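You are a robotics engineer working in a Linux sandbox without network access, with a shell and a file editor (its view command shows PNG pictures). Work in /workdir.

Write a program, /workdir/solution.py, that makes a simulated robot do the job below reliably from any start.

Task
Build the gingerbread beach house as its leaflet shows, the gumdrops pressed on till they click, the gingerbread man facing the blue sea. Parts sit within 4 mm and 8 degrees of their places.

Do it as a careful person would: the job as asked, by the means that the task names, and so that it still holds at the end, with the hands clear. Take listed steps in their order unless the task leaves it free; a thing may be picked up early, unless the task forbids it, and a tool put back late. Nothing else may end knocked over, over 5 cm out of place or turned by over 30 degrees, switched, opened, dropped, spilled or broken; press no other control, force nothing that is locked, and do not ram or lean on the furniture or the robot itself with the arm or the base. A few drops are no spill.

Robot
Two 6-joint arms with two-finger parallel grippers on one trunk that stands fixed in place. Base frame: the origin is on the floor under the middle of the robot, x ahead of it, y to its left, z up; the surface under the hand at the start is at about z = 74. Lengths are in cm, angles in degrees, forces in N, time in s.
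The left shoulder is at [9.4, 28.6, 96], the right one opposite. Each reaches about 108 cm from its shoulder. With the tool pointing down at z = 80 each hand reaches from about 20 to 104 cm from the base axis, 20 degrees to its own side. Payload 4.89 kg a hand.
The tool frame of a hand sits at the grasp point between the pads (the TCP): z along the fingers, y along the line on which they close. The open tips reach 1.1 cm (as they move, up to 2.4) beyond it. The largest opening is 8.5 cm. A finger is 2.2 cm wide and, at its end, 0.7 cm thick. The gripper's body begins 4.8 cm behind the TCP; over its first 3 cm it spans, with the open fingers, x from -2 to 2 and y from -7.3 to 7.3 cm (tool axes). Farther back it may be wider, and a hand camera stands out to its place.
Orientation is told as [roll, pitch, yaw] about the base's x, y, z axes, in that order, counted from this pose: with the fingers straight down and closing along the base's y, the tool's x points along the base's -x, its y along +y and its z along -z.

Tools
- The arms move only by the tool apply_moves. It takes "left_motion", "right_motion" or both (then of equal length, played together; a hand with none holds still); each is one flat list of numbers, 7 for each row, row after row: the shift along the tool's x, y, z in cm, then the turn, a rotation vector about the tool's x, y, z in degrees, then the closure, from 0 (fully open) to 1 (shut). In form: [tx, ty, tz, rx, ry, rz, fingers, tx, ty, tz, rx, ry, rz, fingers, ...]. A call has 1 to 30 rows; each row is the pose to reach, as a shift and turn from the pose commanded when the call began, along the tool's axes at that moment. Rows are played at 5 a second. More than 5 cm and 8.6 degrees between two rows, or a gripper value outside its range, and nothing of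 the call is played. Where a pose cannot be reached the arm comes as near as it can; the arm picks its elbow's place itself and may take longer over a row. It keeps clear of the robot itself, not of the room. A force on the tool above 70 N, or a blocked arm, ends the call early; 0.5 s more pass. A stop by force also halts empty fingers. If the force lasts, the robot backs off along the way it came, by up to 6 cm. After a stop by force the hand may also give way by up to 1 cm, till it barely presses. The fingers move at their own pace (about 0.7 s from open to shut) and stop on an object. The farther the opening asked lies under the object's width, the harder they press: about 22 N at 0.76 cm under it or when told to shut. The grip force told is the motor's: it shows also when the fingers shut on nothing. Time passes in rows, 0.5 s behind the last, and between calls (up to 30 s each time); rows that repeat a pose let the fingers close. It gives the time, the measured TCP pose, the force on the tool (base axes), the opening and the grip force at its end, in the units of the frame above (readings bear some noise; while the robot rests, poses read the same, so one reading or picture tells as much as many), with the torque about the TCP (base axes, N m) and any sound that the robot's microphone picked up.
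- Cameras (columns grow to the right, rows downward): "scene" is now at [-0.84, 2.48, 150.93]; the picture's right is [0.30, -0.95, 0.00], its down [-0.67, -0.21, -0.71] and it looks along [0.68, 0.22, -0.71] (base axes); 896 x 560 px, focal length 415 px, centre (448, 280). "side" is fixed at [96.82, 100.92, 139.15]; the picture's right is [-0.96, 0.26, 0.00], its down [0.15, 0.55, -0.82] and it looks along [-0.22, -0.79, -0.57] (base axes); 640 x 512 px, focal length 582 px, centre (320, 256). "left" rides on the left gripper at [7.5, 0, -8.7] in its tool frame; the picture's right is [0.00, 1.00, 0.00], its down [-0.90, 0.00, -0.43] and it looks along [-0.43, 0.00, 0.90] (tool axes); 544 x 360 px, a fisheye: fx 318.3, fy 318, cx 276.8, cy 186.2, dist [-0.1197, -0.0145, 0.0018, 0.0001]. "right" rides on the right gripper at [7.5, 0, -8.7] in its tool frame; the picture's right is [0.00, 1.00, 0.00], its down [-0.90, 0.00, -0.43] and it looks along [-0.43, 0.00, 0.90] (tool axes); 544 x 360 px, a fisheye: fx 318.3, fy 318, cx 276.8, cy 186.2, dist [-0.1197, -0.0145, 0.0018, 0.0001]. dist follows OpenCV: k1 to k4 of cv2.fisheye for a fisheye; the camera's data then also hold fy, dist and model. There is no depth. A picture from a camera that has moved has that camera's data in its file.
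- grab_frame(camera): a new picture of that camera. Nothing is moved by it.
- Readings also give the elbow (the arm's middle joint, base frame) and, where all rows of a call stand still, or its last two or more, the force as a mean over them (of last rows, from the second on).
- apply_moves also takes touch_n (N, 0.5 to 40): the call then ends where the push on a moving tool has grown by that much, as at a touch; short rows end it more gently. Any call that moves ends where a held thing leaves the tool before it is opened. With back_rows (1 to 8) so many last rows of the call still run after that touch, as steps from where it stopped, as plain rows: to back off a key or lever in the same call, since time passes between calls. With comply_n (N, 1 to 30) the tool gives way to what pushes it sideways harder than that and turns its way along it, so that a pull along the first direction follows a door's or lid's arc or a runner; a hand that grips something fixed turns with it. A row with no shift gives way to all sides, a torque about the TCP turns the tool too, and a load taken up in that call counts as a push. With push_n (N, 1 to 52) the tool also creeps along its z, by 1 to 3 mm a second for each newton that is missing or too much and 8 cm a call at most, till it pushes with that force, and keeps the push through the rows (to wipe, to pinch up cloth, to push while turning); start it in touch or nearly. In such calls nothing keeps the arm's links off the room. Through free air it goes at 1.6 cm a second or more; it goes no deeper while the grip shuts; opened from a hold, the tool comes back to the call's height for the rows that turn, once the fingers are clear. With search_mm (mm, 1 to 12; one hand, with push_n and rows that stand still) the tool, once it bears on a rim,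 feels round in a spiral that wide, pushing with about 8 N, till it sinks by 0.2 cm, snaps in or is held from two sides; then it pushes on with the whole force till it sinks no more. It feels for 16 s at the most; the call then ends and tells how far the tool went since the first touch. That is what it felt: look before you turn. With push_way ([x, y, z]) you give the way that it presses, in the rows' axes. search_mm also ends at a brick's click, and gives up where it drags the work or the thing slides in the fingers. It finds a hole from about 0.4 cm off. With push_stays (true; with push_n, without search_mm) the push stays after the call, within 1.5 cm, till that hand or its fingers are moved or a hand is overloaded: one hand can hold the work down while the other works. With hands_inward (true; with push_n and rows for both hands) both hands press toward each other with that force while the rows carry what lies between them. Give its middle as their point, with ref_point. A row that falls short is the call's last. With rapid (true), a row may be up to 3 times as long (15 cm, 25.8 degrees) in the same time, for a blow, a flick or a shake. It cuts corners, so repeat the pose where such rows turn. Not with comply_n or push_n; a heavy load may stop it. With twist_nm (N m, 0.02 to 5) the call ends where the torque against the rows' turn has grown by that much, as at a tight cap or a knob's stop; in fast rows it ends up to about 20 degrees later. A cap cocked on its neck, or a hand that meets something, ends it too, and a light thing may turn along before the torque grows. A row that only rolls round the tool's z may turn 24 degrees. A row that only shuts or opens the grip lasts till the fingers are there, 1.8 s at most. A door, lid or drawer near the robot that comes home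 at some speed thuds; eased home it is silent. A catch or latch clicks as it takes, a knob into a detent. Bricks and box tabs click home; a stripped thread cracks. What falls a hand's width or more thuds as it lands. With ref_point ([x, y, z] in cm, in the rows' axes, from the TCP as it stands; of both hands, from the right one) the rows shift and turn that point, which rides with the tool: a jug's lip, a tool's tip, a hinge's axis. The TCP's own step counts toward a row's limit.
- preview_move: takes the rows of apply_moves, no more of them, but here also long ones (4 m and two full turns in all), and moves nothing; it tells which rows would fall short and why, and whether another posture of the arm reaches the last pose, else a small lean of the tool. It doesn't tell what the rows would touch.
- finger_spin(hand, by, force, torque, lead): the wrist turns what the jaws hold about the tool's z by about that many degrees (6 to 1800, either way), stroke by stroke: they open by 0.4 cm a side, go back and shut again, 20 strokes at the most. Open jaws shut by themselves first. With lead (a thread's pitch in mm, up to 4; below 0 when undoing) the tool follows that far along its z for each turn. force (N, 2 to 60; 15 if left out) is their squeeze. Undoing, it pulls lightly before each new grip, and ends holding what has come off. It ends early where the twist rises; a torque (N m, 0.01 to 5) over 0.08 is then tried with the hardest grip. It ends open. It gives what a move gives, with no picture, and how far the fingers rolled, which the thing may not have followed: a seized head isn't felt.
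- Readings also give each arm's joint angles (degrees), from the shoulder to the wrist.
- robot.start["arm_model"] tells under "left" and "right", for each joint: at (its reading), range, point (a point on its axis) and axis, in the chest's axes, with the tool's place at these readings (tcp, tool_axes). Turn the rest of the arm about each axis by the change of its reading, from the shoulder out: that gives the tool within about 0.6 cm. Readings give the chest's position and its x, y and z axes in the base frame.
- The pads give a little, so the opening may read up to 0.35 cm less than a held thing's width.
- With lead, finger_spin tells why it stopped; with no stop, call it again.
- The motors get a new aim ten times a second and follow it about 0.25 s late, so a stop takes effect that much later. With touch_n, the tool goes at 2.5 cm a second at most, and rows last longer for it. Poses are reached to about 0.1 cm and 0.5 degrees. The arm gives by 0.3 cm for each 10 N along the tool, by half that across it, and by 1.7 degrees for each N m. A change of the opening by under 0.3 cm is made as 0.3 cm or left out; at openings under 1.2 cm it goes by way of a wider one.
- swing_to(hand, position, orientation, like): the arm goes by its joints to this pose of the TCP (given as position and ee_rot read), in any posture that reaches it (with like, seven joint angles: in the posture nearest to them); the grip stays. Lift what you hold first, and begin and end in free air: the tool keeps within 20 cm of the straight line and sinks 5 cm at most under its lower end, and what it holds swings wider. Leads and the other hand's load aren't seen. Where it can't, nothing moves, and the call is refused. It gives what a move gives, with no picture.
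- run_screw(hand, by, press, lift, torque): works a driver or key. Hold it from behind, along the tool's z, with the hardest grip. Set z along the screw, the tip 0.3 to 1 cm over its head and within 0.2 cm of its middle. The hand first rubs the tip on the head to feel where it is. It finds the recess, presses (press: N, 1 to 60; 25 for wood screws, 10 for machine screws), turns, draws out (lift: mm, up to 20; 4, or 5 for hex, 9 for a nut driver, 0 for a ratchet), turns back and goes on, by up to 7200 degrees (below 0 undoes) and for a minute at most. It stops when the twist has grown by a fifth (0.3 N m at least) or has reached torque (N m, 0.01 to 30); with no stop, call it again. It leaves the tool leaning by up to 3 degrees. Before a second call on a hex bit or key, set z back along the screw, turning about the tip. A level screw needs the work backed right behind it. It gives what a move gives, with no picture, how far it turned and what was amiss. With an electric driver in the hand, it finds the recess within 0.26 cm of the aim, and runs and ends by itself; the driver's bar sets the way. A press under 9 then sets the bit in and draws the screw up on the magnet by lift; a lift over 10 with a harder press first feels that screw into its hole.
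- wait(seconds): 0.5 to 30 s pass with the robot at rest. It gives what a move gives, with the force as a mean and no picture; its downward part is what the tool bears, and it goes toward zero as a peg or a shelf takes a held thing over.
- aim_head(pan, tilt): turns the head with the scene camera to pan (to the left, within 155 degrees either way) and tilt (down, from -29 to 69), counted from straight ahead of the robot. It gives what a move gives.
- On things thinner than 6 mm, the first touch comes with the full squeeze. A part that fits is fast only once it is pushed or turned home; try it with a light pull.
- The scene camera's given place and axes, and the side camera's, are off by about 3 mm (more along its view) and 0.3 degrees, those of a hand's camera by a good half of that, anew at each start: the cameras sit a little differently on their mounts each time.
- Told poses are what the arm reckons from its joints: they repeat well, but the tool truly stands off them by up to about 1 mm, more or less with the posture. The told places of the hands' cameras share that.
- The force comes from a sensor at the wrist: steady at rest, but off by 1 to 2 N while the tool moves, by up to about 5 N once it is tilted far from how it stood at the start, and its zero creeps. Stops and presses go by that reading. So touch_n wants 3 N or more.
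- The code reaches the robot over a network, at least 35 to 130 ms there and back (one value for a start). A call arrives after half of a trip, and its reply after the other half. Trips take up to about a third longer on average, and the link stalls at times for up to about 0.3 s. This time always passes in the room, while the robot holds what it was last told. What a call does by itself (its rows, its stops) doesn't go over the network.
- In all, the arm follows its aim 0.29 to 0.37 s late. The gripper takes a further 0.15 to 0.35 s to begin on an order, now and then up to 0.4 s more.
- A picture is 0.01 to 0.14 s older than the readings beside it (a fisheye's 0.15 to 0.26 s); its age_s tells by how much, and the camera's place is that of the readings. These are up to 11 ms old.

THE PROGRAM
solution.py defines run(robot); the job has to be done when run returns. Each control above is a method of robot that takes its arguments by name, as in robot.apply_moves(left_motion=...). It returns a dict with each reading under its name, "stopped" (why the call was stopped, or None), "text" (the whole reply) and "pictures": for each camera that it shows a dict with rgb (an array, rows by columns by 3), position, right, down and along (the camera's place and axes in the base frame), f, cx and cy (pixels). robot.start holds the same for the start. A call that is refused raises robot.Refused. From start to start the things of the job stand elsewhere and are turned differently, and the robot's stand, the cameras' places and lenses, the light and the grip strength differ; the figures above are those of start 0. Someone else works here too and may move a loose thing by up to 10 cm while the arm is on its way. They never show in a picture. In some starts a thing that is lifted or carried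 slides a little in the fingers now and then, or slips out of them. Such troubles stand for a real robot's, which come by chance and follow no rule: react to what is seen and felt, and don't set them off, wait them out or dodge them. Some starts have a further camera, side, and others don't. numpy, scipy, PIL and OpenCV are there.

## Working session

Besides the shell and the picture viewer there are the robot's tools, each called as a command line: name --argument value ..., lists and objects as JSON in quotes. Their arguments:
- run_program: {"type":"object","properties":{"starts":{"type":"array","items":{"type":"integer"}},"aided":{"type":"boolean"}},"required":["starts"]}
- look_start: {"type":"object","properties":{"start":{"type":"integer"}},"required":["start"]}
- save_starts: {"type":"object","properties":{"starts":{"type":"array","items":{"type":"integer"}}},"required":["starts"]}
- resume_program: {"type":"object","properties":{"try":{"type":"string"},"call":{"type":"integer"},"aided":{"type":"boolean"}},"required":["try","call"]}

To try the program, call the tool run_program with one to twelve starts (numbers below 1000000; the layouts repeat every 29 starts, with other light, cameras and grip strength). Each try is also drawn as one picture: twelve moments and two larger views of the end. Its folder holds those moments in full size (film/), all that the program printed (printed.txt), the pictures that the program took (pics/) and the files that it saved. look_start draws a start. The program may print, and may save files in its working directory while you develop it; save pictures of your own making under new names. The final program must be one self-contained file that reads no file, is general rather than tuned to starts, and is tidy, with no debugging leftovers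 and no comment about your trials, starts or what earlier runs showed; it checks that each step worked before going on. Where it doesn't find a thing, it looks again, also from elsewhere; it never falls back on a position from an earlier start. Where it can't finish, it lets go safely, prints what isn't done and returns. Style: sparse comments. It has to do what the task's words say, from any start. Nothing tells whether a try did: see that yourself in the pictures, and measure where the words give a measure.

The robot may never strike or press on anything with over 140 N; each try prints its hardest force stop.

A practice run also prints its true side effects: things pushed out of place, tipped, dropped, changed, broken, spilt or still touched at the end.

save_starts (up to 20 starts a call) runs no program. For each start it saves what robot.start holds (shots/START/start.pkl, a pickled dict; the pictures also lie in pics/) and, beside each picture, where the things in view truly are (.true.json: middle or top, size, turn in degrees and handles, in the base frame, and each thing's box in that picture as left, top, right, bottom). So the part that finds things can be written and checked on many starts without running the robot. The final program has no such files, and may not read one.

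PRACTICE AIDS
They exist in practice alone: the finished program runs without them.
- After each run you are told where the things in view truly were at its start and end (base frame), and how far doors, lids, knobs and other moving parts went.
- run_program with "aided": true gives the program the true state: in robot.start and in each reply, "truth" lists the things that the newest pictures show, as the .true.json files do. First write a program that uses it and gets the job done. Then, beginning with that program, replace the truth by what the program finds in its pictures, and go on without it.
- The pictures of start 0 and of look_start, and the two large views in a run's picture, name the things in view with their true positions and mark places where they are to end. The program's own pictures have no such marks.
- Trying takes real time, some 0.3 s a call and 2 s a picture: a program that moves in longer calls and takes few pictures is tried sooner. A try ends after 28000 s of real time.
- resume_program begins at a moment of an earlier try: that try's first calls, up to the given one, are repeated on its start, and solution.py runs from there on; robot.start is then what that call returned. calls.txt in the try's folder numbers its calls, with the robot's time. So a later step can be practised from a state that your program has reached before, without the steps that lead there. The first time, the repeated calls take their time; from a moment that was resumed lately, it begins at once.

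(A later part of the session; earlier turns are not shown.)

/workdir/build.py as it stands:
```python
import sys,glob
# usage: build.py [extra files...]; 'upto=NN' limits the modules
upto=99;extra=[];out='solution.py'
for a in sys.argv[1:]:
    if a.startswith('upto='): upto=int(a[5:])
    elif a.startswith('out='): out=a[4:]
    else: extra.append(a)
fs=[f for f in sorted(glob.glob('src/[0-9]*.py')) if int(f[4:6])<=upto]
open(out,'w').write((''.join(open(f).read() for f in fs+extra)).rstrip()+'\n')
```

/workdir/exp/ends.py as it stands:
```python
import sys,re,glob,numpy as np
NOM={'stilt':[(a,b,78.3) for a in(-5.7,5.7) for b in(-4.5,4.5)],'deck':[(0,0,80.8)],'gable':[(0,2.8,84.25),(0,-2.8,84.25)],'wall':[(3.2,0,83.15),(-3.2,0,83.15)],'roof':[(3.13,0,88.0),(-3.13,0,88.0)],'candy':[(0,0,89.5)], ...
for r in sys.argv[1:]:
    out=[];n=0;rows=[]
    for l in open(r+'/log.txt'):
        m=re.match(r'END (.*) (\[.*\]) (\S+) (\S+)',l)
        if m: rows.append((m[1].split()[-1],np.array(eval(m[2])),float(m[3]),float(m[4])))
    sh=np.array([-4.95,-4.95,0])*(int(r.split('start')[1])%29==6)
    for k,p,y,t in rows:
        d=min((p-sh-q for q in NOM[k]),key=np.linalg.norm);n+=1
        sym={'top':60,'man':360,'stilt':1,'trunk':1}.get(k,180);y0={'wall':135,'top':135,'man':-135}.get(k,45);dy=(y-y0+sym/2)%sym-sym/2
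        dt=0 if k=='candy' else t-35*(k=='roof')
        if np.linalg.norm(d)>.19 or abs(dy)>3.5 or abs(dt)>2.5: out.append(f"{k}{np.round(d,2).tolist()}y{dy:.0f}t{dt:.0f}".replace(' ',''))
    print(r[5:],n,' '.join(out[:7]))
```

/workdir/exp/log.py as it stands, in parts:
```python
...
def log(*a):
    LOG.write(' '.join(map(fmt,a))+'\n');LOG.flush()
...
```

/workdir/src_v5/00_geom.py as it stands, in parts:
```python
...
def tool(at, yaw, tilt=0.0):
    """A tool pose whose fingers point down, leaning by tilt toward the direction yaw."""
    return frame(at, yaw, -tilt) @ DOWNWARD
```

```bash
cd /workdir; python3 exp/ends.py runs/023_start20[35789] runs/023_start21[02] | cut -c1-200; grep -v "pic left" runs/023_start204/log.txt | grep -v -E "^found|^sightings|^stock|^board |^short" | awk '/^STEP/{p=1} p' | cut -c1-190 | sed -n 1,140p
```

```text
023_start203 16 
023_start205 16 wall[0.09,0.16,-0.05]y0t0
023_start207 16 
023_start208 16 
023_start209 16 
023_start210 16 
023_start212 16 
STEP stilt 0.46 [25.38,-12.6,74.9] [-14.99,-14.0,0.0] [0.12,-14.02,0.01] 0.0
  #58 t107/239 26  [19.35,-18.18,88.12] F [0.9,0.0,-0.1] w 3.53 0.1   
  #60 t109/241 5  [26.26,-14.24,86.13] F [1.1,-0.4,-0.1] w 3.53 0.0   
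relook 0.86 0.83 0.72 [-0.02,0.03,0.0] [0.0,0.0,0.0]
  #62 t110/243 3  [26.1,-13.78,83.91] F [1.2,-0.3,0.2] w 2.62 0.0   
  #63 t113/245 10 t5 [25.5,-12.94,79.9] F [0.8,-0.3,0.1] w 2.62 0.1   
at grasp [0.02,-0.05,-0.07]
  #64 t115/248 3  [25.5,-12.94,79.91] F [1.0,-0.3,0.0] w 1.41 13.8   
  #65 t117/250 7  [25.97,-13.67,85.14] F [1.5,-0.4,-0.5] w 1.41 13.9   held [0.27,0.05,2.03] y-121 t1
  #66 t121/255 19  [-10.37,13.16,86.3] F [1.0,-0.3,-0.3] w 1.41 14.2   held [0.22,0.07,2.0] y-121 t0
  #68 t124/258 8 t6 [-10.95,13.64,82.78] F [1.0,-1.0,-0.4] w 1.41 14.1   held [0.18,0.08,2.0] y-121 t1
  #69 t125/259 5 t4 [-10.99,13.6,81.86] F [0.9,-0.5,0.1] w 1.41 14.2   held [0.18,0.04,2.08] y-121 t1
  #70 t128/329 11 t4 [-10.99,13.66,80.31] F [0.9,-0.1,0.5] w 1.41 14.1 TOUCH11  held [0.21,-0.01,2.02] y-121 t0
  #71 t160/872 3  [-10.99,13.66,80.31] F [0.9,-0.2,-0.1] w 2.58 0.0   
  #72 t163/1004 8  [-9.87,12.53,86.57] F [1.2,-0.2,-0.2] w 2.58 0.0   
  #74 t165/1007 5  [-4.22,18.28,88.61] F [1.0,-0.2,0.0] w 2.58 0.0   
placed 0.68 [0.03,0.05,-0.04] [0.14,0.56,0.0] 0.65

STEP stilt 1.8 [20.57,-12.62,74.9] [-15.02,-14.0,0.0] [120.13,-14.0,-0.02] 0.0
  #76 t179/1026 19  [14.42,-18.36,88.17] F [1.3,-0.8,-0.3] w 3.5 0.0   
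  #78 t181/1029 5  [21.52,-14.14,86.1] F [1.1,-0.4,-0.4] w 3.5 0.2   
relook 0.79 0.84 0.69 [-0.04,0.05,0.0] [0.0,0.0,-0.03]
  #80 t184/1032 3  [21.23,-13.88,84.0] F [1.2,0.2,-0.3] w 2.58 0.0   
  #81 t187/1035 10 t5 [20.68,-12.94,79.85] F [1.2,-0.4,0.2] w 2.58 0.0   
at grasp [-0.03,-0.02,0.0]
  #82 t189/1038 3  [20.67,-12.93,79.86] F [1.3,-0.4,0.1] w 1.41 15.7   
  #83 t191/1042 7  [21.13,-13.7,85.1] F [1.5,-0.6,-0.7] w 1.41 15.6   held [0.17,0.05,2.02] y-120 t1
  #84 t193/1046 30  [21.15,-13.72,100.32] F [1.6,0.1,-0.7] w 0.84 0.1 stopped in row 6 (left hand): the held thing left the tool; the commanded pose is now the  HEARD thud held [2.13,4.26,22
SETBACK the stilt left the fingers
  #85 t195/1049 3  [21.14,-13.71,100.31] F [1.2,0.0,-0.6] w 2.05 0.0   held [2.11,4.26,22.57] y-120 t0
  #86 t197/1051 5  [21.61,-14.61,104.22] F [1.4,-0.5,-0.7] w 2.05 0.0   held [2.1,4.25,26.61] y-120 t0
  #87 t202/1056 23  [20.7,8.63,99.39] F [-0.5,-0.2,-0.1] w 8.47 0.0   held [4.93,-21.19,21.58] y0 t0
  #89 t207/1061 15  [17.13,-9.81,92.24] F [0.1,-0.5,0.5] w 8.47 0.1   held [1.37,-3.01,14.31] y0 t0
  #91 t210/1065 8  [-0.27,-3.05,101.21] F [-0.2,0.0,0.3] w 8.47 0.0   held [-15.94,-9.39,23.47] y0 t0
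  #93 t215/1070 17  [-24.62,-8.08,92.35] F [-0.4,0.2,-0.4] w 8.47 0.0   held [-13.51,21.84,14.14] y15 t0
  #95 t221/1076 24  [25.58,3.66,99.3] F [-0.2,0.0,0.2] w 8.47 0.0   held [16.38,-4.68,21.38] y-90 t0
  #97 t224/1079 8  [11.48,3.63,97.21] F [-0.3,-0.4,0.0] w 8.47 0.0   held [16.24,-4.14,19.38] y-90 t0
  #99 t226/1083 6  [-2.45,3.7,94.4] F [0.1,0.3,0.0] w 8.47 0.0   held [-10.16,8.73,16.1] y-75 t0
  #101 t230/1086 9  [-15.72,3.13,98.2] F [-0.3,-0.3,0.0] w 8.47 0.0   held [-10.56,-4.53,19.99] y-75 t0
  #103 t232/1089 8  [-30.21,-1.44,89.99] F [1.1,-0.1,-0.1] w 8.47 0.1   held [-11.11,-19.02,15.75] y-75 t0
  #105 t235/1092 5  [-30.22,-13.01,92.4] F [-0.4,0.0,-0.3] w 8.47 0.2   held [-26.85,-18.91,14.33] y-75 t0
  #107 t238/1096 9  [-16.36,-13.1,101.29] F [-0.7,-0.4,-0.2] w 8.47 0.0   held [-26.97,-5.25,22.96] y-75 t0
  #109 t241/1099 6  [-2.36,-13.02,101.24] F [-0.5,-0.5,-0.1] w 8.47 0.0   held [-0.48,-18.21,23.27] y-90 t0
  #111 t244/1103 10  [11.66,-13.09,92.35] F [-0.3,0.0,0.2] w 8.47 0.0   held [-0.41,-4.11,14.45] y-90 t0
  #113 t247/1106 6  [25.46,-13.23,92.29] F [-0.4,-0.4,-0.1] w 8.47 0.1   held [-0.52,-4.66,14.39] y-90 t0
  #115 t251/1110 15  [31.82,-8.29,92.32] F [-0.1,-0.2,0.0] w 8.47 0.1   held [-1.58,4.48,14.42] y-179 t0
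  #117 t255/1114 13  [23.53,8.49,101.4] F [0.1,-0.4,-0.3] w 8.47 0.0   held [6.4,21.31,23.46] y-181 t0
  #119 t259/1119 15  [6.05,-9.93,93.22] F [0.0,-0.1,0.2] w 8.47 0.1   held [9.66,2.78,15.34] y-180 t0
  #121 t264/1123 18  [-18.26,-11.65,100.31] F [-0.2,0.1,-0.1] w 8.47 0.0   held [7.13,-25.39,22.13] y-165 t0
  #123 t267/1127 7  [-21.48,-1.68,96.2] F [-0.4,0.3,0.0] w 8.47 0.0   held [10.28,-15.64,17.84] y-165 t0
  #125 t271/1131 14  [-15.61,6.82,92.39] F [0.2,-0.3,-0.1] w 8.47 0.2   held [6.65,-7.04,13.2] y-165 t0
blobs [(2.2, [17.0, -12.0]), (0.04, [-3.0, 1.0])]
  #127 t288/1153 30  [11.74,-9.15,99.23] F [-0.6,0.3,-0.2] w 8.47 0.1   held [-0.71,-3.03,21.77] y8 t0
  #128 t290/1155 6  [12.88,-9.68,90.09] F [-1.1,-0.3,0.5] w 8.47 0.1   held [-1.41,-2.07,12.63] y15 t0
  #130 t294/1159 11  [11.87,-14.48,90.23] F [0.0,-0.3,0.8] w 8.47 0.1   held [0.23,-0.74,13.04] y-35 t0
  #132 t297/1163 10  [16.82,-13.2,87.74] F [-0.3,0.0,0.3] w 8.47 0.0   held [-0.43,1.11,9.84] y-85 t0
  #134 t301/1167 10  [21.5,-15.33,86.15] F [1.4,-0.4,-0.4] w 8.47 0.1   held [-2.78,2.17,9.78] y-135 t0
  #136 t304/1171 10  [21.47,-10.47,87.14] F [-0.1,-0.2,-0.4] w 8.47 0.1   held [-4.18,1.7,10.11] y-185 t0
  #138 t307/1174 10  [20.73,-5.73,92.23] F [-1.2,-0.2,-0.4] w 8.47 0.0   held [-3.07,-0.12,16.38] y-235 t0
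refound stilt 0.79 [17.07,-10.85,75.68] 70.82 90.0

STEP stilt 1.81 [15.79,-12.64,74.94] [0.2,-14.0,0.0] [120.13,-14.0,-0.02] 0.0
  #140 t340/1224 17  [22.76,-8.32,88.17] F [0.8,-0.2,-0.4] w 3.53 0.1   held [0.68,8.02,10.41] y-135 t0
  #142 t342/1227 5  [17.11,-13.9,86.16] F [1.1,0.0,-0.4] w 3.53 0.0   held [0.25,0.08,8.46] y-135 t0
relook 0.79 0.72 0.75 [0.01,0.03,-0.05] [0.0,0.0,0.0]
  #144 t346/1234 3  [16.74,-13.6,83.94] F [0.6,-0.4,-0.3] w 2.62 0.0   held [0.1,-0.01,6.19] y-135 t0
  #145 t349/1236 10 t5 [15.96,-12.88,79.85] F [0.7,0.1,0.0] w 2.62 0.0   held [0.19,-0.02,1.96] y-135 t0
at grasp [-0.01,-0.01,-0.02]
  #146 t351/1239 3  [15.95,-12.88,79.86] F [0.7,0.2,-0.1] w 1.41 15.8   held [0.2,0.07,1.97] y-135 t1
  #147 t354/1244 7  [16.6,-13.5,85.08] F [0.8,-0.2,-1.0] w 1.41 15.2   held [0.21,-0.01,1.99] y-135 t1
  #148 t361/1251 30  [-9.55,3.97,92.96] F [-1.7,0.0,0.0] w 1.41 15.4   held [0.18,0.01,1.98] y-135 t0
  #149 t362/1253 4  [-10.8,5.74,86.06] F [-1.2,0.0,0.3] w 1.41 15.5   held [0.16,-0.07,1.98] y-135 t0
  #151 t365/1258 7 t6 [-11.1,5.12,82.82] F [-0.7,-0.3,0.4] w 1.41 15.2   held [0.16,0.02,1.94] y-135 t0
  #152 t367/1260 5 t4 [-11.19,5.15,81.79] F [-1.5,-0.1,0.7] w 1.41 15.4   held [0.21,0.02,2.0] y-135 t0
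  #153 t370/1266 11 t4 [-11.12,5.11,80.24] F [-1.1,-0.3,0.9] w 1.41 15.2 TOUCH11  held [0.18,0.03,1.96] y-135 t0
  #154 t372/1269 3  [-11.12,5.11,80.24] F [-1.2,-0.2,0.6] w 2.58 0.0   
  #155 t375/1271 8  [-10.27,6.04,86.55] F [-1.5,-0.2,0.3] w 2.58 0.0   
  #157 t377/1274 5  [-2.54,4.01,88.55] F [-1.4,-0.4,0.2] w 2.58 0.0   
placed 0.78 [0.06,0.03,-0.01] [-0.76,0.03,0.0] 0.76
  #159 t385/1281 30  [12.54,7.08,103.56] F [0.2,-0.1,0.1] w 8.51 0.1   
  #160 t389/1285 16  [20.56,8.63,99.34] F [-0.5,-0.4,0.3] w 8.51 0.0   
  #162 t393/1289 15  [17.2,-9.79,92.37] F [-0.5,-0.2,0.5] w 8.51 0.1   
  #164 t396/1293 8  [-0.32,-3.12,101.16] F [-0.4,-0.2,0.1] w 8.51 0.0   
  #166 t401/1298 17  [-24.64,-8.16,92.34] F [-0.6,-0.4,0.2] w 8.51 0.0   
  #168 t407/1304 24  [25.59,3.77,99.36] F [-0.4,0.2,0.3] w 8.51 0.0   
  #170 t410/1307 8  [11.49,3.64,97.2] F [-0.7,-0.2,0.2] w 8.51 0.1   
  #172 t413/1310 6  [-2.45,3.74,94.47] F [-0.4,-0.1,0.1] w 8.51 0.0   
  #174 t416/1314 9  [-15.72,3.16,98.23] F [-0.7,-0.2,0.4] w 8.51 0.0   
  #176 t419/1318 8  [-30.17,-1.52,89.99] F [0.9,-0.4,0.0] w 8.51 0.0   
  #178 t421/1321 5  [-30.22,-12.97,92.38] F [-1.1,0.3,0.0] w 8.51 0.0   
  #180 t424/1325 9  [-16.29,-13.12,101.34] F [-0.7,-0.1,0.0] w 8.51 0.0   
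  #182 t427/1329 6  [-2.43,-13.0,101.32] F [-0.5,-0.4,0.1] w 8.51 0.1   
  #184 t430/1333 9  [11.63,-13.02,92.33] F [-0.9,-0.3,0.6] w 8.51 0.0   
  #186 t433/1336 6  [25.54,-13.21,92.3] F [-0.6,-0.4,0.3] w 8.51 0.1   
  #188 t437/1341 15  [31.85,-8.34,92.36] F [-0.2,0.2,0.1] w 8.51 0.1   
  #190 t441/1346 13  [23.43,8.53,101.46] F [-0.4,0.2,0.3] w 8.51 0.0   
  #192 t446/1351 15  [6.17,-10.0,93.24] F [-0.5,0.1,0.4] w 8.51 0.1   
  #194 t451/1357 18  [-18.23,-11.57,100.31] F [0.0,-0.2,0.7] w 8.51 0.1   
  #196 t454/1360 7  [-21.57,-1.67,96.3] F [-0.8,-0.6,0.0] w 8.51 0.2   
  #198 t458/1365 14  [-15.56,6.81,92.28] F [0.0,0.2,0.0] w 8.51 0.0   

STEP rearrange stilt [17.07,-10.85,75.68] [15.56,-8.73,75.66] [-19.18,-20.0,0.0] [60.0,-20.0,0.0] 3.65
  #200 t465/1373 22  [24.59,-8.06,84.52] F [1.5,-0.1,0.4] w 3.53 0.0   
  #202 t468/1377 5  [17.4,-11.53,82.61] F [1.4,0.0,-0.5] w 3.53 0.0   
relook 0.86 0.88 0.79 [0.05,-0.03,0.13] [0.9,2.05,0.25]
  #204 t470/1379 3  [16.98,-10.64,80.5] F [0.6,-0.2,0.0] w 2.05 0.0   
  #205 t472/1382 7 t5 [16.58,-9.91,77.85] F [0.8,-0.5,0.4] w 2.05 0.0   
at grasp [0.04,-0.04,-0.02]
  #206 t474/1384 3  [16.57,-9.91,77.85] F [1.0,-0.3,0.3] w 1.41 15.7   
  #207 t476/1386 4  [17.05,-10.87,81.7] F [1.2,-0.5,-0.8] w 1.41 14.4   held [1.68,0.04,1.88] y90 t90
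  #208 t477/1389 14  [15.45,-10.25,81.92] F [1.0,-0.4,-0.1] w 0.8 0.0 stopped in row 5 (left hand): the held thing left the tool; the commanded pose is now the   held [3.65,-0.01,5.45] y76 t
SETBACK the stilt left the fingers
  #209 t479/1390 3  [15.46,-10.25,81.92] F [1.0,-0.4,-0.1] w 2.01 0.0   held [3.65,0.0,5.45] y76 t90
  #210 t481/1392 5  [16.51,-10.97,85.74] F [0.9,-0.4,-0.7] w 2.01 0.0   held [3.64,-0.01,9.48] y76 t90
  #211 t488/1399 30  [20.63,8.64,99.41] F [-0.8,-0.5,0.9] w 8.51 0.1   held [3.87,-19.77,23.88] y222 t90
  #212 t489/1400 1  [20.61,8.61,99.29] F [-0.4,-0.3,0.6] w 8.51 0.0   held [3.67,-19.82,23.72] y222 t90
  #214 t493/1405 15  [17.22,-9.78,92.31] F [-0.8,-0.2,0.6] w 8.51 0.0   held [0.29,-1.64,16.69] y222 t90
  #216 t496/1408 8  [-0.27,-3.08,101.21] F [-0.3,-0.3,0.3] w 8.51 0.1   held [10.95,8.14,22.86] y120 t0
  #218 t501/1413 17  [-24.55,-8.09,92.23] F [-0.9,0.2,0.1] w 8.51 0.1   held [-13.29,12.94,13.98] y120 t0
  #220 t508/1419 24  [25.51,3.85,99.51] F [-0.8,-0.3,0.8] w 8.51 0.0   held [16.56,-4.52,21.64] y-90 t0
  #222 t510/1422 8  [11.51,3.71,97.24] F [-0.2,-0.4,0.8] w 8.51 0.0   held [14.94,-5.31,21.67] y132 t90
  #224 t513/1426 6  [-2.4,3.79,94.36] F [-0.4,-0.2,0.4] w 8.51 0.2   held [-1.07,8.87,16.04] y30 t0
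  #226 t516/1429 9  [-15.8,3.14,98.18] F [-0.8,0.0,0.7] w 8.51 0.0   held [-1.65,-4.66,19.86] y30 t0
  #228 t519/1432 7  [-30.13,-1.48,89.85] F [0.4,-0.3,0.5] w 8.51 0.1   held [-2.58,-18.82,13.03] y30 t0
  #230 t521/1435 5  [-30.24,-12.99,92.36] F [-0.9,-0.1,0.2] w 8.51 0.0   held [-17.8,-18.97,14.18] y30 t0
  #232 t524/1439 9  [-16.29,-13.12,101.34] F [-1.2,-0.4,0.1] w 8.51 0.1   held [-17.93,-4.9,23.13] y30 t0
  #234 t527/1442 6  [-2.41,-12.95,101.29] F [-0.9,-0.2,0.0] w 8.51 0.1   held [-18.14,8.56,22.85] y29 t0
  #236 t530/1446 10  [11.66,-13.12,92.28] F [-0.1,-0.4,0.4] w 8.51 0.1   held [-1.93,-5.3,16.65] y132 t90
  #238 t533/1449 6  [25.45,-13.15,92.4] F [-0.9,-0.7,0.2] w 8.51 0.1   held [-0.33,-4.65,14.51] y-90 t0
  #240 t537/1453 15  [31.9,-8.27,92.34] F [-0.6,0.0,0.4] w 8.51 0.1   held [-1.66,4.45,14.46] y-179 t0
  #242 t541/1457 13  [23.35,8.5,101.4] F [-0.9,0.0,0.1] w 8.51 0.1   held [6.54,21.4,23.41] y-180 t0
  #244 t545/1462 15  [6.08,-10.03,93.24] F [-0.7,0.0,0.7] w 8.51 0.1   held [10.75,1.38,17.67] y42 t90
  #246 t550/1467 18  [-18.16,-11.57,100.28] F [-0.6,-0.4,0.1] w 8.51 0.1   held [6.93,-16.42,22.0] y-60 t0
  #248 t553/1470 7  [-21.56,-1.75,96.28] F [-0.6,-0.3,-0.1] w 8.51 0.1   held [10.29,-6.84,17.92] y-60 t0
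  #250 t557/1474 14  [-15.57,6.86,92.42] F [-0.1,-0.3,-0.1] w 8.51 0.1   held [6.5,2.08,13.24] y-60 t0
blobs [(2.29, [17.0, -12.0]), (0.07, [-3.0, 1.0])]
  #252 t573/1495 30  [11.74,-9.45,99.14] F [-1.4,0.0,-0.6] w 8.51 0.1   held [-1.19,-0.99,24.12] y230 t90
  #253 t575/1497 6  [12.64,-10.08,90.04] F [-1.3,-0.1,0.6] w 8.51 0.0   held [-1.84,-0.05,14.99] y237 t90
  #255 t579/1501 12  [11.77,-14.79,88.17] F [-0.5,-0.1,0.2] w 8.51 0.0   held [-1.61,0.02,13.94] y187 t90
  #257 t582/1505 10  [16.66,-13.53,87.7] F [-0.6,0.1,0.0] w 8.51 0.0   held [-2.22,-0.02,12.12] y137 t90
```

```bash
cd /workdir && cat > exp/v.sh <<'E'
#!/bin/bash
# compact log: v.sh RUNDIR FROMCALL TOCALL
awk -v a=${2:-0} -v b=${3:-99999} '/^  #/{n=substr($1,2)+0} n>=a&&n<=b' $1/log.txt | grep -v -E "pic left|^found|^stock|^board |^END|^$| w 8\.[45]" | sed -E 's/stopped in row ([0-9]+) \(left hand\): the held thing left the tool[^H]*/LEFT(\1) /; s/ t[0-9]+\/[0-9]+//; s/  +/ /g' | cut -c1-${4:-170}
E
chmod +x exp/v.sh; exp/v.sh runs/023_start204 250; grep -E "^END candy" runs/023_start204/log.txt; echo; exp/v.sh runs/023_start209 | grep -B7 -A22 SETBACK; echo; exp/v.sh runs/023_start211 | awk '/^STEP ginger/{p=1} p' | cut -c1-230
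```

```text
sightings stilt [(0.23, 0.8, 90), (0.19, 0.83, 90), (0.0, 0.16, 0), (0.01, 0.43, 36), (0.0, 0.13, 0), (0.03, 0.53, 102), (0.0, 0.24, 90), (0.0, 0.07, 0), (0.0, 0.28, 23)]
blobs [(2.29, [17.0, -12.0]), (0.07, [-3.0, 1.0])]
sightings stilt [(0.06, 0.57, 90), (0.07, 0.58, 90), (0.22, 0.8, 90), (0.22, 0.8, 90), (0.21, 0.8, 90), (0.01, 0.34, 57), (0.0, 0.18, 100), (0.0, 0.32, 40), (0.14, 0.79, 
refound stilt 0.8 [16.93,-11.23,75.68] 159.54 90.28
TROUBLE the stilt cannot be gripped where it lies
 #309 pic scene 135
END candy stilt [-5.69,-4.44,78.3] -15.0 0
END candy stilt [22.45,-20.56,75.6] 87.0 90
END candy stilt [-5.62,4.54,78.3] -120.0 0
END candy stilt [35.67,-22.05,77.9] -135.0 0

relook 0.86 0.92 0.66 [-0.02,-0.03,-0.02] [0.0,-0.01,-0.19]
 #333 3 [-7.87,-19.55,80.13] F [0.2,-0.1,0.8] w 2.81 0.1 
 #334 5 t5 [-7.91,-20.28,78.28] F [0.4,-0.6,0.7] w 2.81 0.0 
at grasp [0.02,-0.02,-0.01]
 #335 3 [-7.91,-20.28,78.28] F [0.4,-0.7,0.8] w 1.6 11.7 
 #336 4 [-7.91,-19.05,82.06] F [0.1,-0.5,-0.5] w 1.6 11.9 held [-0.47,0.08,2.45] y1 t0
 #337 18 [-7.02,-11.19,88.34] F [0.1,-0.1,0.1] w 1.24 0.1 LEFT(7) 
SETBACK the roof left the fingers
 #338 3 [-7.03,-11.2,88.33] F [0.1,-0.1,0.0] w 2.45 0.0 held [1.04,2.13,12.8] y-13 t0
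 #339 5 [-7.28,-10.7,92.29] F [0.1,-0.5,0.0] w 2.45 0.1 held [-16.65,-2.06,1.99] y-119 t35
sightings roof [(0.12, 0.66, 0), (0.12, 0.66, 0), (0.08, 0.66, 0), (0.06, 0.66, 0), (0.0, 0.19, 0), (0.0, 0.19, 0), (0.0, 0.17, 0)]
blobs [(7.17, [-15.0, 19.0]), (5.99, [-8.0, -15.0]), (2.44, [-8.0, -23.0]), (0.35, [-20.0, -23.0]), (0.31, [-34.0, -23.0])]
sightings roof [(0.0, 0.28, 180), (0.21, 0.73, 0), (0.21, 0.73, 0), (0.13, 0.73, 0), (0.0, 0.28, 158), (0.11, 0.73, 0), (0.0, 0.27, 160), (0.11, 0.73, 0), (0.1, 0.73, 0),
refound roof 0.73 [-7.5,-14.75,75.93] 62.19 0.01
STEP roof 1.1 [-7.5,-14.75,74.98] [-27.81,20.01,0.01] [45.01,-15.0,0.0] 0.0
 #392 22 [-0.44,-10.52,84.24] F [0.4,-0.6,0.2] w 3.52 0.1 held [-1.1,8.01,8.55] y0 t0
 #394 5 [-8.11,-12.98,82.25] F [0.3,-0.9,0.2] w 3.52 0.1 held [-0.48,-0.11,6.69] y0 t0
relook 0.89 0.91 0.73 [0.02,-0.02,-0.04] [0.01,-0.03,0.04]
 #396 3 [-7.75,-13.55,80.19] F [0.3,-0.7,0.8] w 2.84 0.1 held [-0.4,0.11,4.53] y0 t0
 #397 5 t5 [-7.74,-14.23,78.31] F [0.5,-0.9,0.6] w 2.84 0.1 held [-0.35,-0.1,2.54] y0 t0
at grasp [-0.08,-0.06,0.0]
 #398 3 [-7.74,-14.23,78.31] F [0.4,-0.9,0.7] w 1.6 11.0 held [-0.35,0.04,2.43] y0 t0
 #399 4 [-8.08,-13.12,82.06] F [-0.3,-0.8,-0.5] w 1.6 10.5 held [-0.37,-0.03,2.48] y0 t0
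 #400 17 [-5.48,4.36,94.79] F [-0.2,0.5,0.6] w 1.6 10.7 held [-0.38,-0.04,2.48] y0 t35
in hand 0.92 [-0.08,0.0,0.13] [0.0,-0.96,-0.01]
 #402 7 t6 [-6.43,4.29,91.52] F [-0.5,0.4,1.0] w 1.6 10.5 held [-0.42,0.03,2.52] y0 t35
 #403 5 t4 [-6.42,4.31,90.55] F [0.0,0.2,1.0] w 1.6 10.0 held [-0.36,0.0,2.53] y1 t35
short (0, 0) 0.29 [0.03,0.03]
 #404 5 t4 [-6.36,4.31,90.24] F [0.3,0.8,2.5] w 1.6 10.6 TOUCH5 held [-0.43,-0.02,2.44] y0 t35
short (0, 0) -0.02 [-0.01,-0.01]

STEP gingerbread man 11.08 [27.49,-5.85,75.98] [-134.29,56.0,0.01] [-134.82,55.91,0.0] 0.0
 #400 22 [32.8,-13.85,86.55] F [0.5,-0.3,1.4] w 3.52 0.1 
 #402 5 [32.68,-5.76,84.48] F [0.8,-0.6,1.1] w 3.52 0.0 
relook 0.84 0.86 0.77 [0.04,0.11,0.02] [0.0,0.0,-0.28]
 #404 3 [30.79,-5.92,83.3] F [0.2,-0.6,1.4] w 1.84 0.1 
 #405 8 t5 [28.16,-5.86,81.43] F [-0.1,-1.0,1.3] w 1.84 0.1 
at grasp [0.0,0.04,0.04]
 #406 3 [28.17,-5.85,81.43] F [0.1,-0.6,1.7] w 0.44 30.5 
 #407 6 [31.04,-5.83,84.96] F [0.8,-0.4,1.1] w 0.0 22.2 held [-5.28,-0.02,4.26] y-3 t6
SETBACK the gingerbread man left the fingers
 #408 3 [31.05,-5.83,84.96] F [0.9,-0.4,1.0] w 1.21 0.0 held [-5.28,-0.01,4.26] y-3 t6
 #409 5 [34.37,-5.83,87.2] F [0.7,-0.3,0.5] w 1.21 0.0 held [-5.27,0.03,8.27] y-3 t6
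sightings gingerbread man [(0.08, 0.63, 0), (0.0, 0.08, 90), (0.0, 0.09, 90), (0.0, 0.13, 90), (0.0, 0.1, 90), (0.0, 0.13, 90), (0.0, 0.11, 90), (0.0, 0.12, 90)]
icing [0.25,0.0]
blobs [(3.52, [-6.0, 25.0]), (3.49, [-23.0, 18.0]), (2.52, [-29.0, -19.0]), (1.39, [12.0, -18.0]), (1.27, [30.0, -6.0])]
sightings gingerbread man [(0.06, 0.59, 0), (0.01, 0.41, 9), (0.01, 0.39, 172), (0.05, 0.58, 6), (0.01, 0.33, 154), (0.01, 0.38, 53), (0.01, 0.38, 53), (0.01, 0.37, 180),
icing [0.0,0.22]
refound gingerbread man 0.59 [30.53,-5.87,78.06] -138.96 0.01
STEP gingerbread man 11.09 [30.53,-5.87,75.71] [-138.96,56.0,-0.01] [-134.82,55.91,0.0] 0.0
 #463 30 [35.06,-11.99,87.11] F [1.3,-1.3,1.0] w 3.49 0.0 held [-6.01,7.69,6.52] y-38 t6
 #464 8 [35.21,-14.19,86.18] F [0.8,-1.1,1.5] w 3.49 0.2 held [-3.72,7.96,8.84] y1 t6
 #466 5 [35.79,-6.2,84.19] F [0.9,-1.1,0.7] w 3.49 0.2 held [-2.03,-0.04,7.75] y2 t6
relook 0.69 0.75 0.59 [0.0,-0.08,-0.02] [0.0,0.0,-0.49]
 #468 3 [33.96,-6.11,82.98] F [0.2,-1.1,0.9] w 1.77 0.0 held [-2.0,-0.05,5.57] y2 t6
 #469 8 t5 [31.32,-5.88,81.14] F [0.6,-1.1,1.3] w 1.77 0.1 held [-1.97,-0.04,2.34] y3 t6
at grasp [-0.01,-0.01,0.03]
 #470 3 [31.33,-5.88,81.14] F [0.6,-1.3,1.1] w 0.44 29.7 held [-1.97,-0.05,2.34] y0 t6
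 #471 7 [34.05,-6.14,84.82] F [0.8,-0.7,0.7] w 0.0 26.6 LEFT(7) 
SETBACK the gingerbread man left the fingers
 #472 3 [34.06,-6.13,84.83] F [1.0,-0.6,0.7] w 1.21 0.1 held [-7.45,0.21,4.21] y182 t97
 #473 5 [37.38,-6.41,87.08] F [0.9,-0.4,0.3] w 1.21 0.0 held [-7.48,0.22,8.22] y182 t97
sightings gingerbread man [(0.0, 0.09, 90), (0.0, 0.09, 90), (0.0, 0.17, 89), (0.0, 0.1, 90), (0.0, 0.13, 82), (0.0, 0.12, 90), (0.0, 0.11, 90), (0.0, 0.13, 90), (0.0, 0.
blobs [(4.34, [35.0, -6.0]), (3.27, [-6.0, 25.0]), (3.2, [-24.0, 18.0]), (2.87, [-10.0, 26.0]), (2.52, [-29.0, -19.0])]
sightings gingerbread man [(0.0, 0.33, 100), (0.0, 0.28, 80), (0.0, 0.08, 100), (0.0, 0.28, 80), (0.0, 0.11, 80), (0.0, 0.14, 80), (0.0, 0.27, 100), (0.0, 0.2, 60), (0.0,
sightings gingerbread man [(0.0, 0.21, 100)]
sightings gingerbread man [(0.0, 0.14, 90), (0.0, 0.16, 80), (0.0, 0.16, 80), (0.0, 0.15, 90), (0.0, 0.14, 100), (0.0, 0.17, 90), (0.0, 0.15, 90), (0.0, 0.13, 100), (0.0,
sightings gingerbread man [(0.0, 0.16, 90), (0.0, 0.14, 90), (0.0, 0.14, 90), (0.0, 0.13, 90), (0.0, 0.09, 90), (0.0, 0.13, 90), (0.0, 0.27, 87), (0.0, 0.1, 90), (0.0, 0.
blobs [(11.99, [40.0, 6.0]), (11.96, [41.0, -21.0]), (11.91, [-13.0, -21.0]), (11.91, [-17.0, -21.0]), (11.89, [-29.0, -21.0])]
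sightings gingerbread man [(0.0, 0.09, 90), (0.0, 0.06, 80), (0.0, 0.09, 90), (0.0, 0.06, 80), (0.0, 0.05, 100), (0.0, 0.07, 90), (0.0, 0.05, 80), (0.0, 0.05, 100), (0.0,
sightings gingerbread man [(0.0, 0.05, 140), (0.0, 0.06, 120), (0.0, 0.06, 60), (0.0, 0.05, 80), (0.0, 0.07, 100)]
sightings gingerbread man [(0.0, 0.05, 100), (0.0, 0.16, 80), (0.0, 0.22, 120), (0.0, 0.26, 73), (0.0, 0.15, 100), (0.0, 0.22, 117), (0.0, 0.09, 80), (0.0, 0.13, 40), (0.
TROUBLE the gingerbread man is nowhere to be seen
 #595 pic scene 198
```

```bash
cd /workdir && cat exp/fake.py exp/t8.py exp/epi.py exp/r.sh exp/t26.py; sed -n 1,40p exp/off.py; ls runs/023_start211 runs/022_start197 | head -30; df -h . | tail -1
```

```text
# survey + planner dry run on saved pictures
import sys,os;sys.path.insert(0,'/workdir');sys.path.insert(0,'/workdir/exp')
from t8 import *
import sol as S
def fmt(x):
    if isinstance(x,(list,tuple)) and x and all(isinstance(a,(float,np.floating)) for a in x): x=np.array(x)
    return str((np.round(x,2)+0.).tolist()).replace(' ','') if isinstance(x,(np.ndarray,np.floating,float)) else str(x)
def lg(*a):
    if os.environ.get('V') or a[0]=='icing': print(' '.join(map(fmt,a)))
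S.log=lg;S.unkit=unkit
cal=pickle.load(open('exp/cal.pkl','rb'))
K={s.kind.name:s.kind for s in S.STEPS}
def builder(s,fresh=False):
    b=S.Builder.__new__(S.Builder);b.held=b.passed=None;b.snags=[]
    if s not in cal:
        run=sorted(r for r in glob.glob(f'runs/*_start{s}') if len(glob.glob(r+'/pics/*left.png'))>26 and open(r+'/log.txt').read().count('found deck'))[-1]
        L,B,view=loadrun(run);w=view(2,8.5);cal[s]=(B,inverse(w.told)@w.pose);pickle.dump(cal,open('exp/cal.pkl','wb'))
    b.board,fix=cal[s];b.ground=b.board[2,3]-1.6
    b.parts=[];b.fixed=[apply(b.board,BOARD.cloud)];f=f'exp/state{s}.pkl'
    if os.path.exists(f) and not fresh:
        P,b.fixed,b.mat,b.clutter,b.table=pickle.load(open(f,'rb'));b.parts=[S.Part(K[n],p,sh,fl) for n,p,sh,fl in P];return b
    if s<128: V=views(f'runs/008_start{s}',b.board)
    else:
        run=sorted(r for r in glob.glob(f'runs/*_start{s}') if len(glob.glob(r+'/pics/*left.png'))>26 and open(r+'/log.txt').read().count('found deck'))[-1]
        L,B,view=loadrun(run);V=[view(n,8.5) for n in range(2,29)]
    for v in V: v.pose=v.told@fix
    c=b.board@frame((4,-9.3,0));c[2,3]=b.ground
    b.mat=Slices(V,c,84,48).mat(b.ground)
    b.scan_mat=lambda:V[7:]
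    b.survey(V[:7])
    pickle.dump(([(p.kind.name,p.pose,p.share,p.floor) for p in b.parts],b.fixed,b.mat,b.clutter,b.table),open(f,'wb'));return b
if __name__=='__main__':
  for s in map(int,sys.argv[1:]):
    t=time.time();b=builder(s,os.environ.get('F'));out=[];print(s,'survey',round(time.time()-t),len(b.parts),'minshare',round(min(p.share for p in b.parts),2),[(p.kind.name[:5],round(leaning(p.pose))) for p in b.parts if leaning(p.pose)>3]);t=time.time()
    for st in S.STEPS:
        p,(cost,g,goal)=b.choose(st);kind=st.kind
        if g is None:
            pl=b.free_places(p,p.pose);c2,g2,goal2=b.plan(p,pl,0,S.lying_grasps(kind,p.pose))
            out.append(kind.name+f' NONE({c2:.1f})');goal=b.board@st.place
        else: out.append(f"{kind.name[:4]} {cost:.1f}{'*'*(g.drawback>0)} {np.round(tool_angles(p.pose@g.pose)[:2]).astype(int).tolist()}>{np.round(tool_angles(goal@g.pose)[:2]).astype(int).tolist()}".replace(', ',','))
        p.pose=goal;p.step=st
    print(s,len(b.clutter),round(time.time()-t),' | '.join(out))
from off import *
import re
KIND={s.kind.name:s.kind for s in STEPS}
def loadrun(run):
    L=open(run+'/log.txt').read().split('\n');b=[l for l in L if l.startswith('board [')][0].split();B=frame(eval(b[1]),float(b[2]))
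    V=[View(cm.pic(run,n)) for n in range(2,9)]
    X=apply(B,np.insert(np.mgrid[-3:3:0.5,-3:3:0.5].reshape(2,-1).T,2,0,1));bal=SAND/np.median([pick(w.rgb,w.project(X)) for w in V],axis=(0,1,2))
    for w in V: w.rgb*=bal;w.hide_fingers(w.told@inverse(MOUNT0),8.5)
    B,fix,_=calibrate(B,V)
    def view(n,width):
        w=View(cm.pic(run,n),bal);w.pose=w.told@fix;w.tool=w.told@inverse(MOUNT0);w.hide_fingers(w.tool,width);return w
    return L,B,view
def blocks(L): return ['STEP '+b for b in '\n'.join(L).split('\nSTEP ')[1:]]
def pics(blk): return list(map(int,re.findall(r'pic left (\d+)',blk)))
# replay of harness episodes: state at the drop + views
from fake import *
from t17 import episodes
from collections import Counter
def state_at(s,run,line):
    b=builder(s);L=open(run+'/log.txt').read().split('\n')[:line];b.misfits=Counter()
    if not any(p.kind is DECK for p in b.parts):
        w=[l for l in open(run+'/log.txt') if l.startswith('refound deck')][0].split();b.parts.append(S.Part(DECK,frame(kit(*eval(w[-3])),float(w[-2]))@frame(-DECK.middle),.6,0))
    blks=blocks(L);cur=None
    for blk in blks:
        w=blk.split('\n')[0].split();i=[k for k,x in enumerate(w) if x.startswith('[')][0]
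        if w[1]=='drag': continue
        re_=w[1]=='rearrange';name=' '.join(w[2:i] if re_ else w[1:i-1]);k=K[name];at=kit(*eval(w[i]))
        C=[p for p in b.parts if p.kind is k and not p.step]
        if not C: continue
        ref=[p for p in C if p.lost] if min(np.linalg.norm(p.middle()[:2]-at[:2]) for p in C if not p.lost or len(C)==1 or all(q.lost for q in C))>1.5 else []
        p=(ref or sorted(C,key=lambda p:np.linalg.norm(p.middle()[:2]-at[:2])))[0];cur=p
        if 'SETBACK' in blk or re_ or blk is blks[-1]: p.lost=True
        else:
            st=[t for t in S.STEPS if t.kind is k and not any(q.step is t for q in b.parts)][0];p.step=st;p.pose=b.board@st.place;p.lost=False
    for p in list(b.parts):
        if p.lost and p is not cur: b.parts.remove(p)
    return b,cur
def all_episodes(runs):
    for run in runs:
        s=int(run.split('start')[1])
        for name,T,P,res,line in episodes(run):
            yield s,run,name,T,P,res,line
if __name__=='__main__':
    for s,run,name,T,P,res,line in all_episodes(sorted(glob.glob('runs/021_*'))):
        b,cur=state_at(s,run,line);print(s,name,len(b.parts),sum(bool(p.step) for p in b.parts),cur.kind.name,len(P))
#!/bin/bash
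cd /workdir; f=$1; shift; PYTHONPATH=/workdir:/workdir/exp:$PYTHONPATH python3 exp/$f.py "$@"
from t8 import *
run=sys.argv[1];X=kit(*eval(sys.argv[2]));half=int(sys.argv[3]);ims=[]
L,B,view=loadrun(run)
for n in eval(sys.argv[4]):
    v=view(n,8.5);im=np.clip(v.rgb,0,255).astype(np.uint8);c=v.project(X)
    im=cv2.resize(cv2.getRectSubPix(im,(2*half,2*half),tuple(c.tolist())),(250,250),interpolation=cv2.INTER_CUBIC);cv2.putText(im,str(n),(4,16),0,.6,(255,255,0),2);ims.append(im)
save('o.png',tile(ims,6))
import sys,pickle,glob,json,time;sys.path.insert(0,'/workdir')
import common as cm
from common import kit,unkit,load,tile,save
from sol import *
np.set_printoptions(suppress=True,linewidth=200)
MOUNT0=frame((7.51,0,-8.75));MOUNT0[:3,:3]=np.array([[0,1,0],[-.9026,0,-.4305],[-.4305,0,.9026]]).T
def truth(s):
    T={}
    for f in glob.glob(f'shots/{s%29}/pics/*.true.json'):
        for t in json.load(open(f))['things']: T[(t['name'],tuple(t['centre']))]=t
    return list(T.values())
def views(run,B,opening=8.5):
    P=load(run);V=[View(p) for p in P]
    X=apply(B,np.array([[x,y,0] for x in np.linspace(-3,3,7) for y in np.linspace(-3,3,7)]))
    ref=np.median(np.concatenate([pick(v.rgb,v.project(X))[:,0] for v in V[-7:]]),0)
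    V=[View(p,SAND/ref) for p in P]
    for v in V: v.hide_fingers(v.told@inverse(MOUNT0),opening)
    return V
def draw(v,items,half=None,scale=3,reach=.2):
    im=np.clip(v.rgb,0,255).astype(np.uint8);im[v.usable==0]=im[v.usable==0]//2+30
    im=cv2.resize(im,None,fx=scale,fy=scale,interpolation=cv2.INTER_CUBIC)
    for shapes,T in items:
        X,m,s,w,bl=edge_offsets(v,shapes,T,reach)
        if not len(X): continue
        for a,b,k,z in zip(v.project(X),v.project(X+m*s[:,None]),w,bl):
            cv2.circle(im,tuple(np.round((a+.5)*scale-.5).astype(int).tolist()),1,(255,0,255) if k>0 else (255,255,255) if z else (0,0,255),-1)
            if k>0: cv2.circle(im,tuple(np.round((b+.5)*scale-.5).astype(int).tolist()),1,(0,255,255),-1)
    if half:
        c=(v.project(items[0][1][:3,3]+[0,0,half[1]])+.5)*scale;im=cv2.getRectSubPix(im,(half[0]*2,half[0]*2),tuple(c.tolist()))
    return im
runs/022_start197:
calls.txt
film
film.png
log.txt
pics
printed.txt
solution.py
state108.pkl
state143.pkl
state198.pkl
state244.pkl
state290.pkl
state336.pkl
state400.pkl
state440.pkl
state481.pkl
state507.pkl
state533.pkl
state559.pkl
state585.pkl
state611.pkl
state637.pkl
state663.pkl
state68.pkl
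state689.pkl

runs/023_start211:
calls.txt
film
/dev/vda        252G  5.0G   77G   7% /
```

```bash
cd /workdir && python3 build.py out=sol.py && grep -E "^END gingerbread man" runs/023_start211/log.txt; grep -n -E "pic left|^blobs" runs/023_start211/log.txt | awk -F'pic left ' '/blobs/{print "B after",p} {if($2)p=$2}'; exp/r.sh t26 runs/023_start211 "[35,-6,76]" 75 "list(range(162,168))" && cp o.png o1.png && exp/r.sh t26 runs/023_start204 "[17,-11.5,75.7]" 75 "list(range(109,115))" && python3 -c "
import cv2,numpy as np
cv2.imwrite('o.png',np.vstack([cv2.imread('o1.png'),cv2.imread('o.png')]))"; cat exp/t17.py | head -30; grep -n "def pic" -A12 exp/common.py common.py 2>/dev/null
```

```text
END gingerbread man [40.27,-15.33,76.3] 42.0 97
B after 133
B after 161
B after 179
# list the lost-part episodes of harness runs: (run, kind, truth, pics of first search)
from t8 import *
def episodes(run):
    L=open(run+'/log.txt').read().split('\n');out=[]
    for i,l in enumerate(L):
        if l.startswith('DROPPED'):
            name=' '.join(l.split()[1:-3]);T=[];P=[];j=i+1
            while j<len(L) and not L[j].startswith(('STEP','TROUBLE','refound','DROPPED')):
                if L[j].startswith('  truth'): w=L[j].split();T.append((eval(w[-3]),float(w[-2]),float(w[-1])))
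                m=re.search(r'pic left (\d+)',L[j])
                if m: P.append(int(m.group(1)))
                j+=1
            out.append((name,T,P,L[j] if j<len(L) else '',i))
    return out
if __name__=='__main__':
    ims=[]
    for s,name in ((202,'stilt'),(197,'gable'),(199,'gable'),(200,'gable'),(201,'gable'),(197,'palm trunk'),(199,'palm trunk'),(196,'red gumdrop'),(200,'gingerbread man')):
        run=f'runs/021_start{s}';e=[e for e in episodes(run) if e[0]==name][0];print(s,name,e[1],e[2][:6],len(e[2]))
        ims.append(cm.pic(run,e[2][2])['rgb'])
    save('o.png',tile(ims,3))
common.py:55:def picfile(run,n):
common.py-56-    f=[x for x in sorted(glob.glob(f'{run}/pics/*.png'),key=lambda x:int(x.split('/')[-1].split('_')[0])) if not x.split('/')[-1].startswith('000_')]
common.py-57-    return f[n-1]
common.py:58:def pic(run,n):
common.py-59-    f=picfile(run,n);p={k:(np.array(v) if isinstance(v,list) else v) for k,v in json.load(open(f[:-4]+'.json')).items()}
common.py-60-    p['rgb']=cv2.imread(f)[...,::-1].copy();p['file']=f;return p
```

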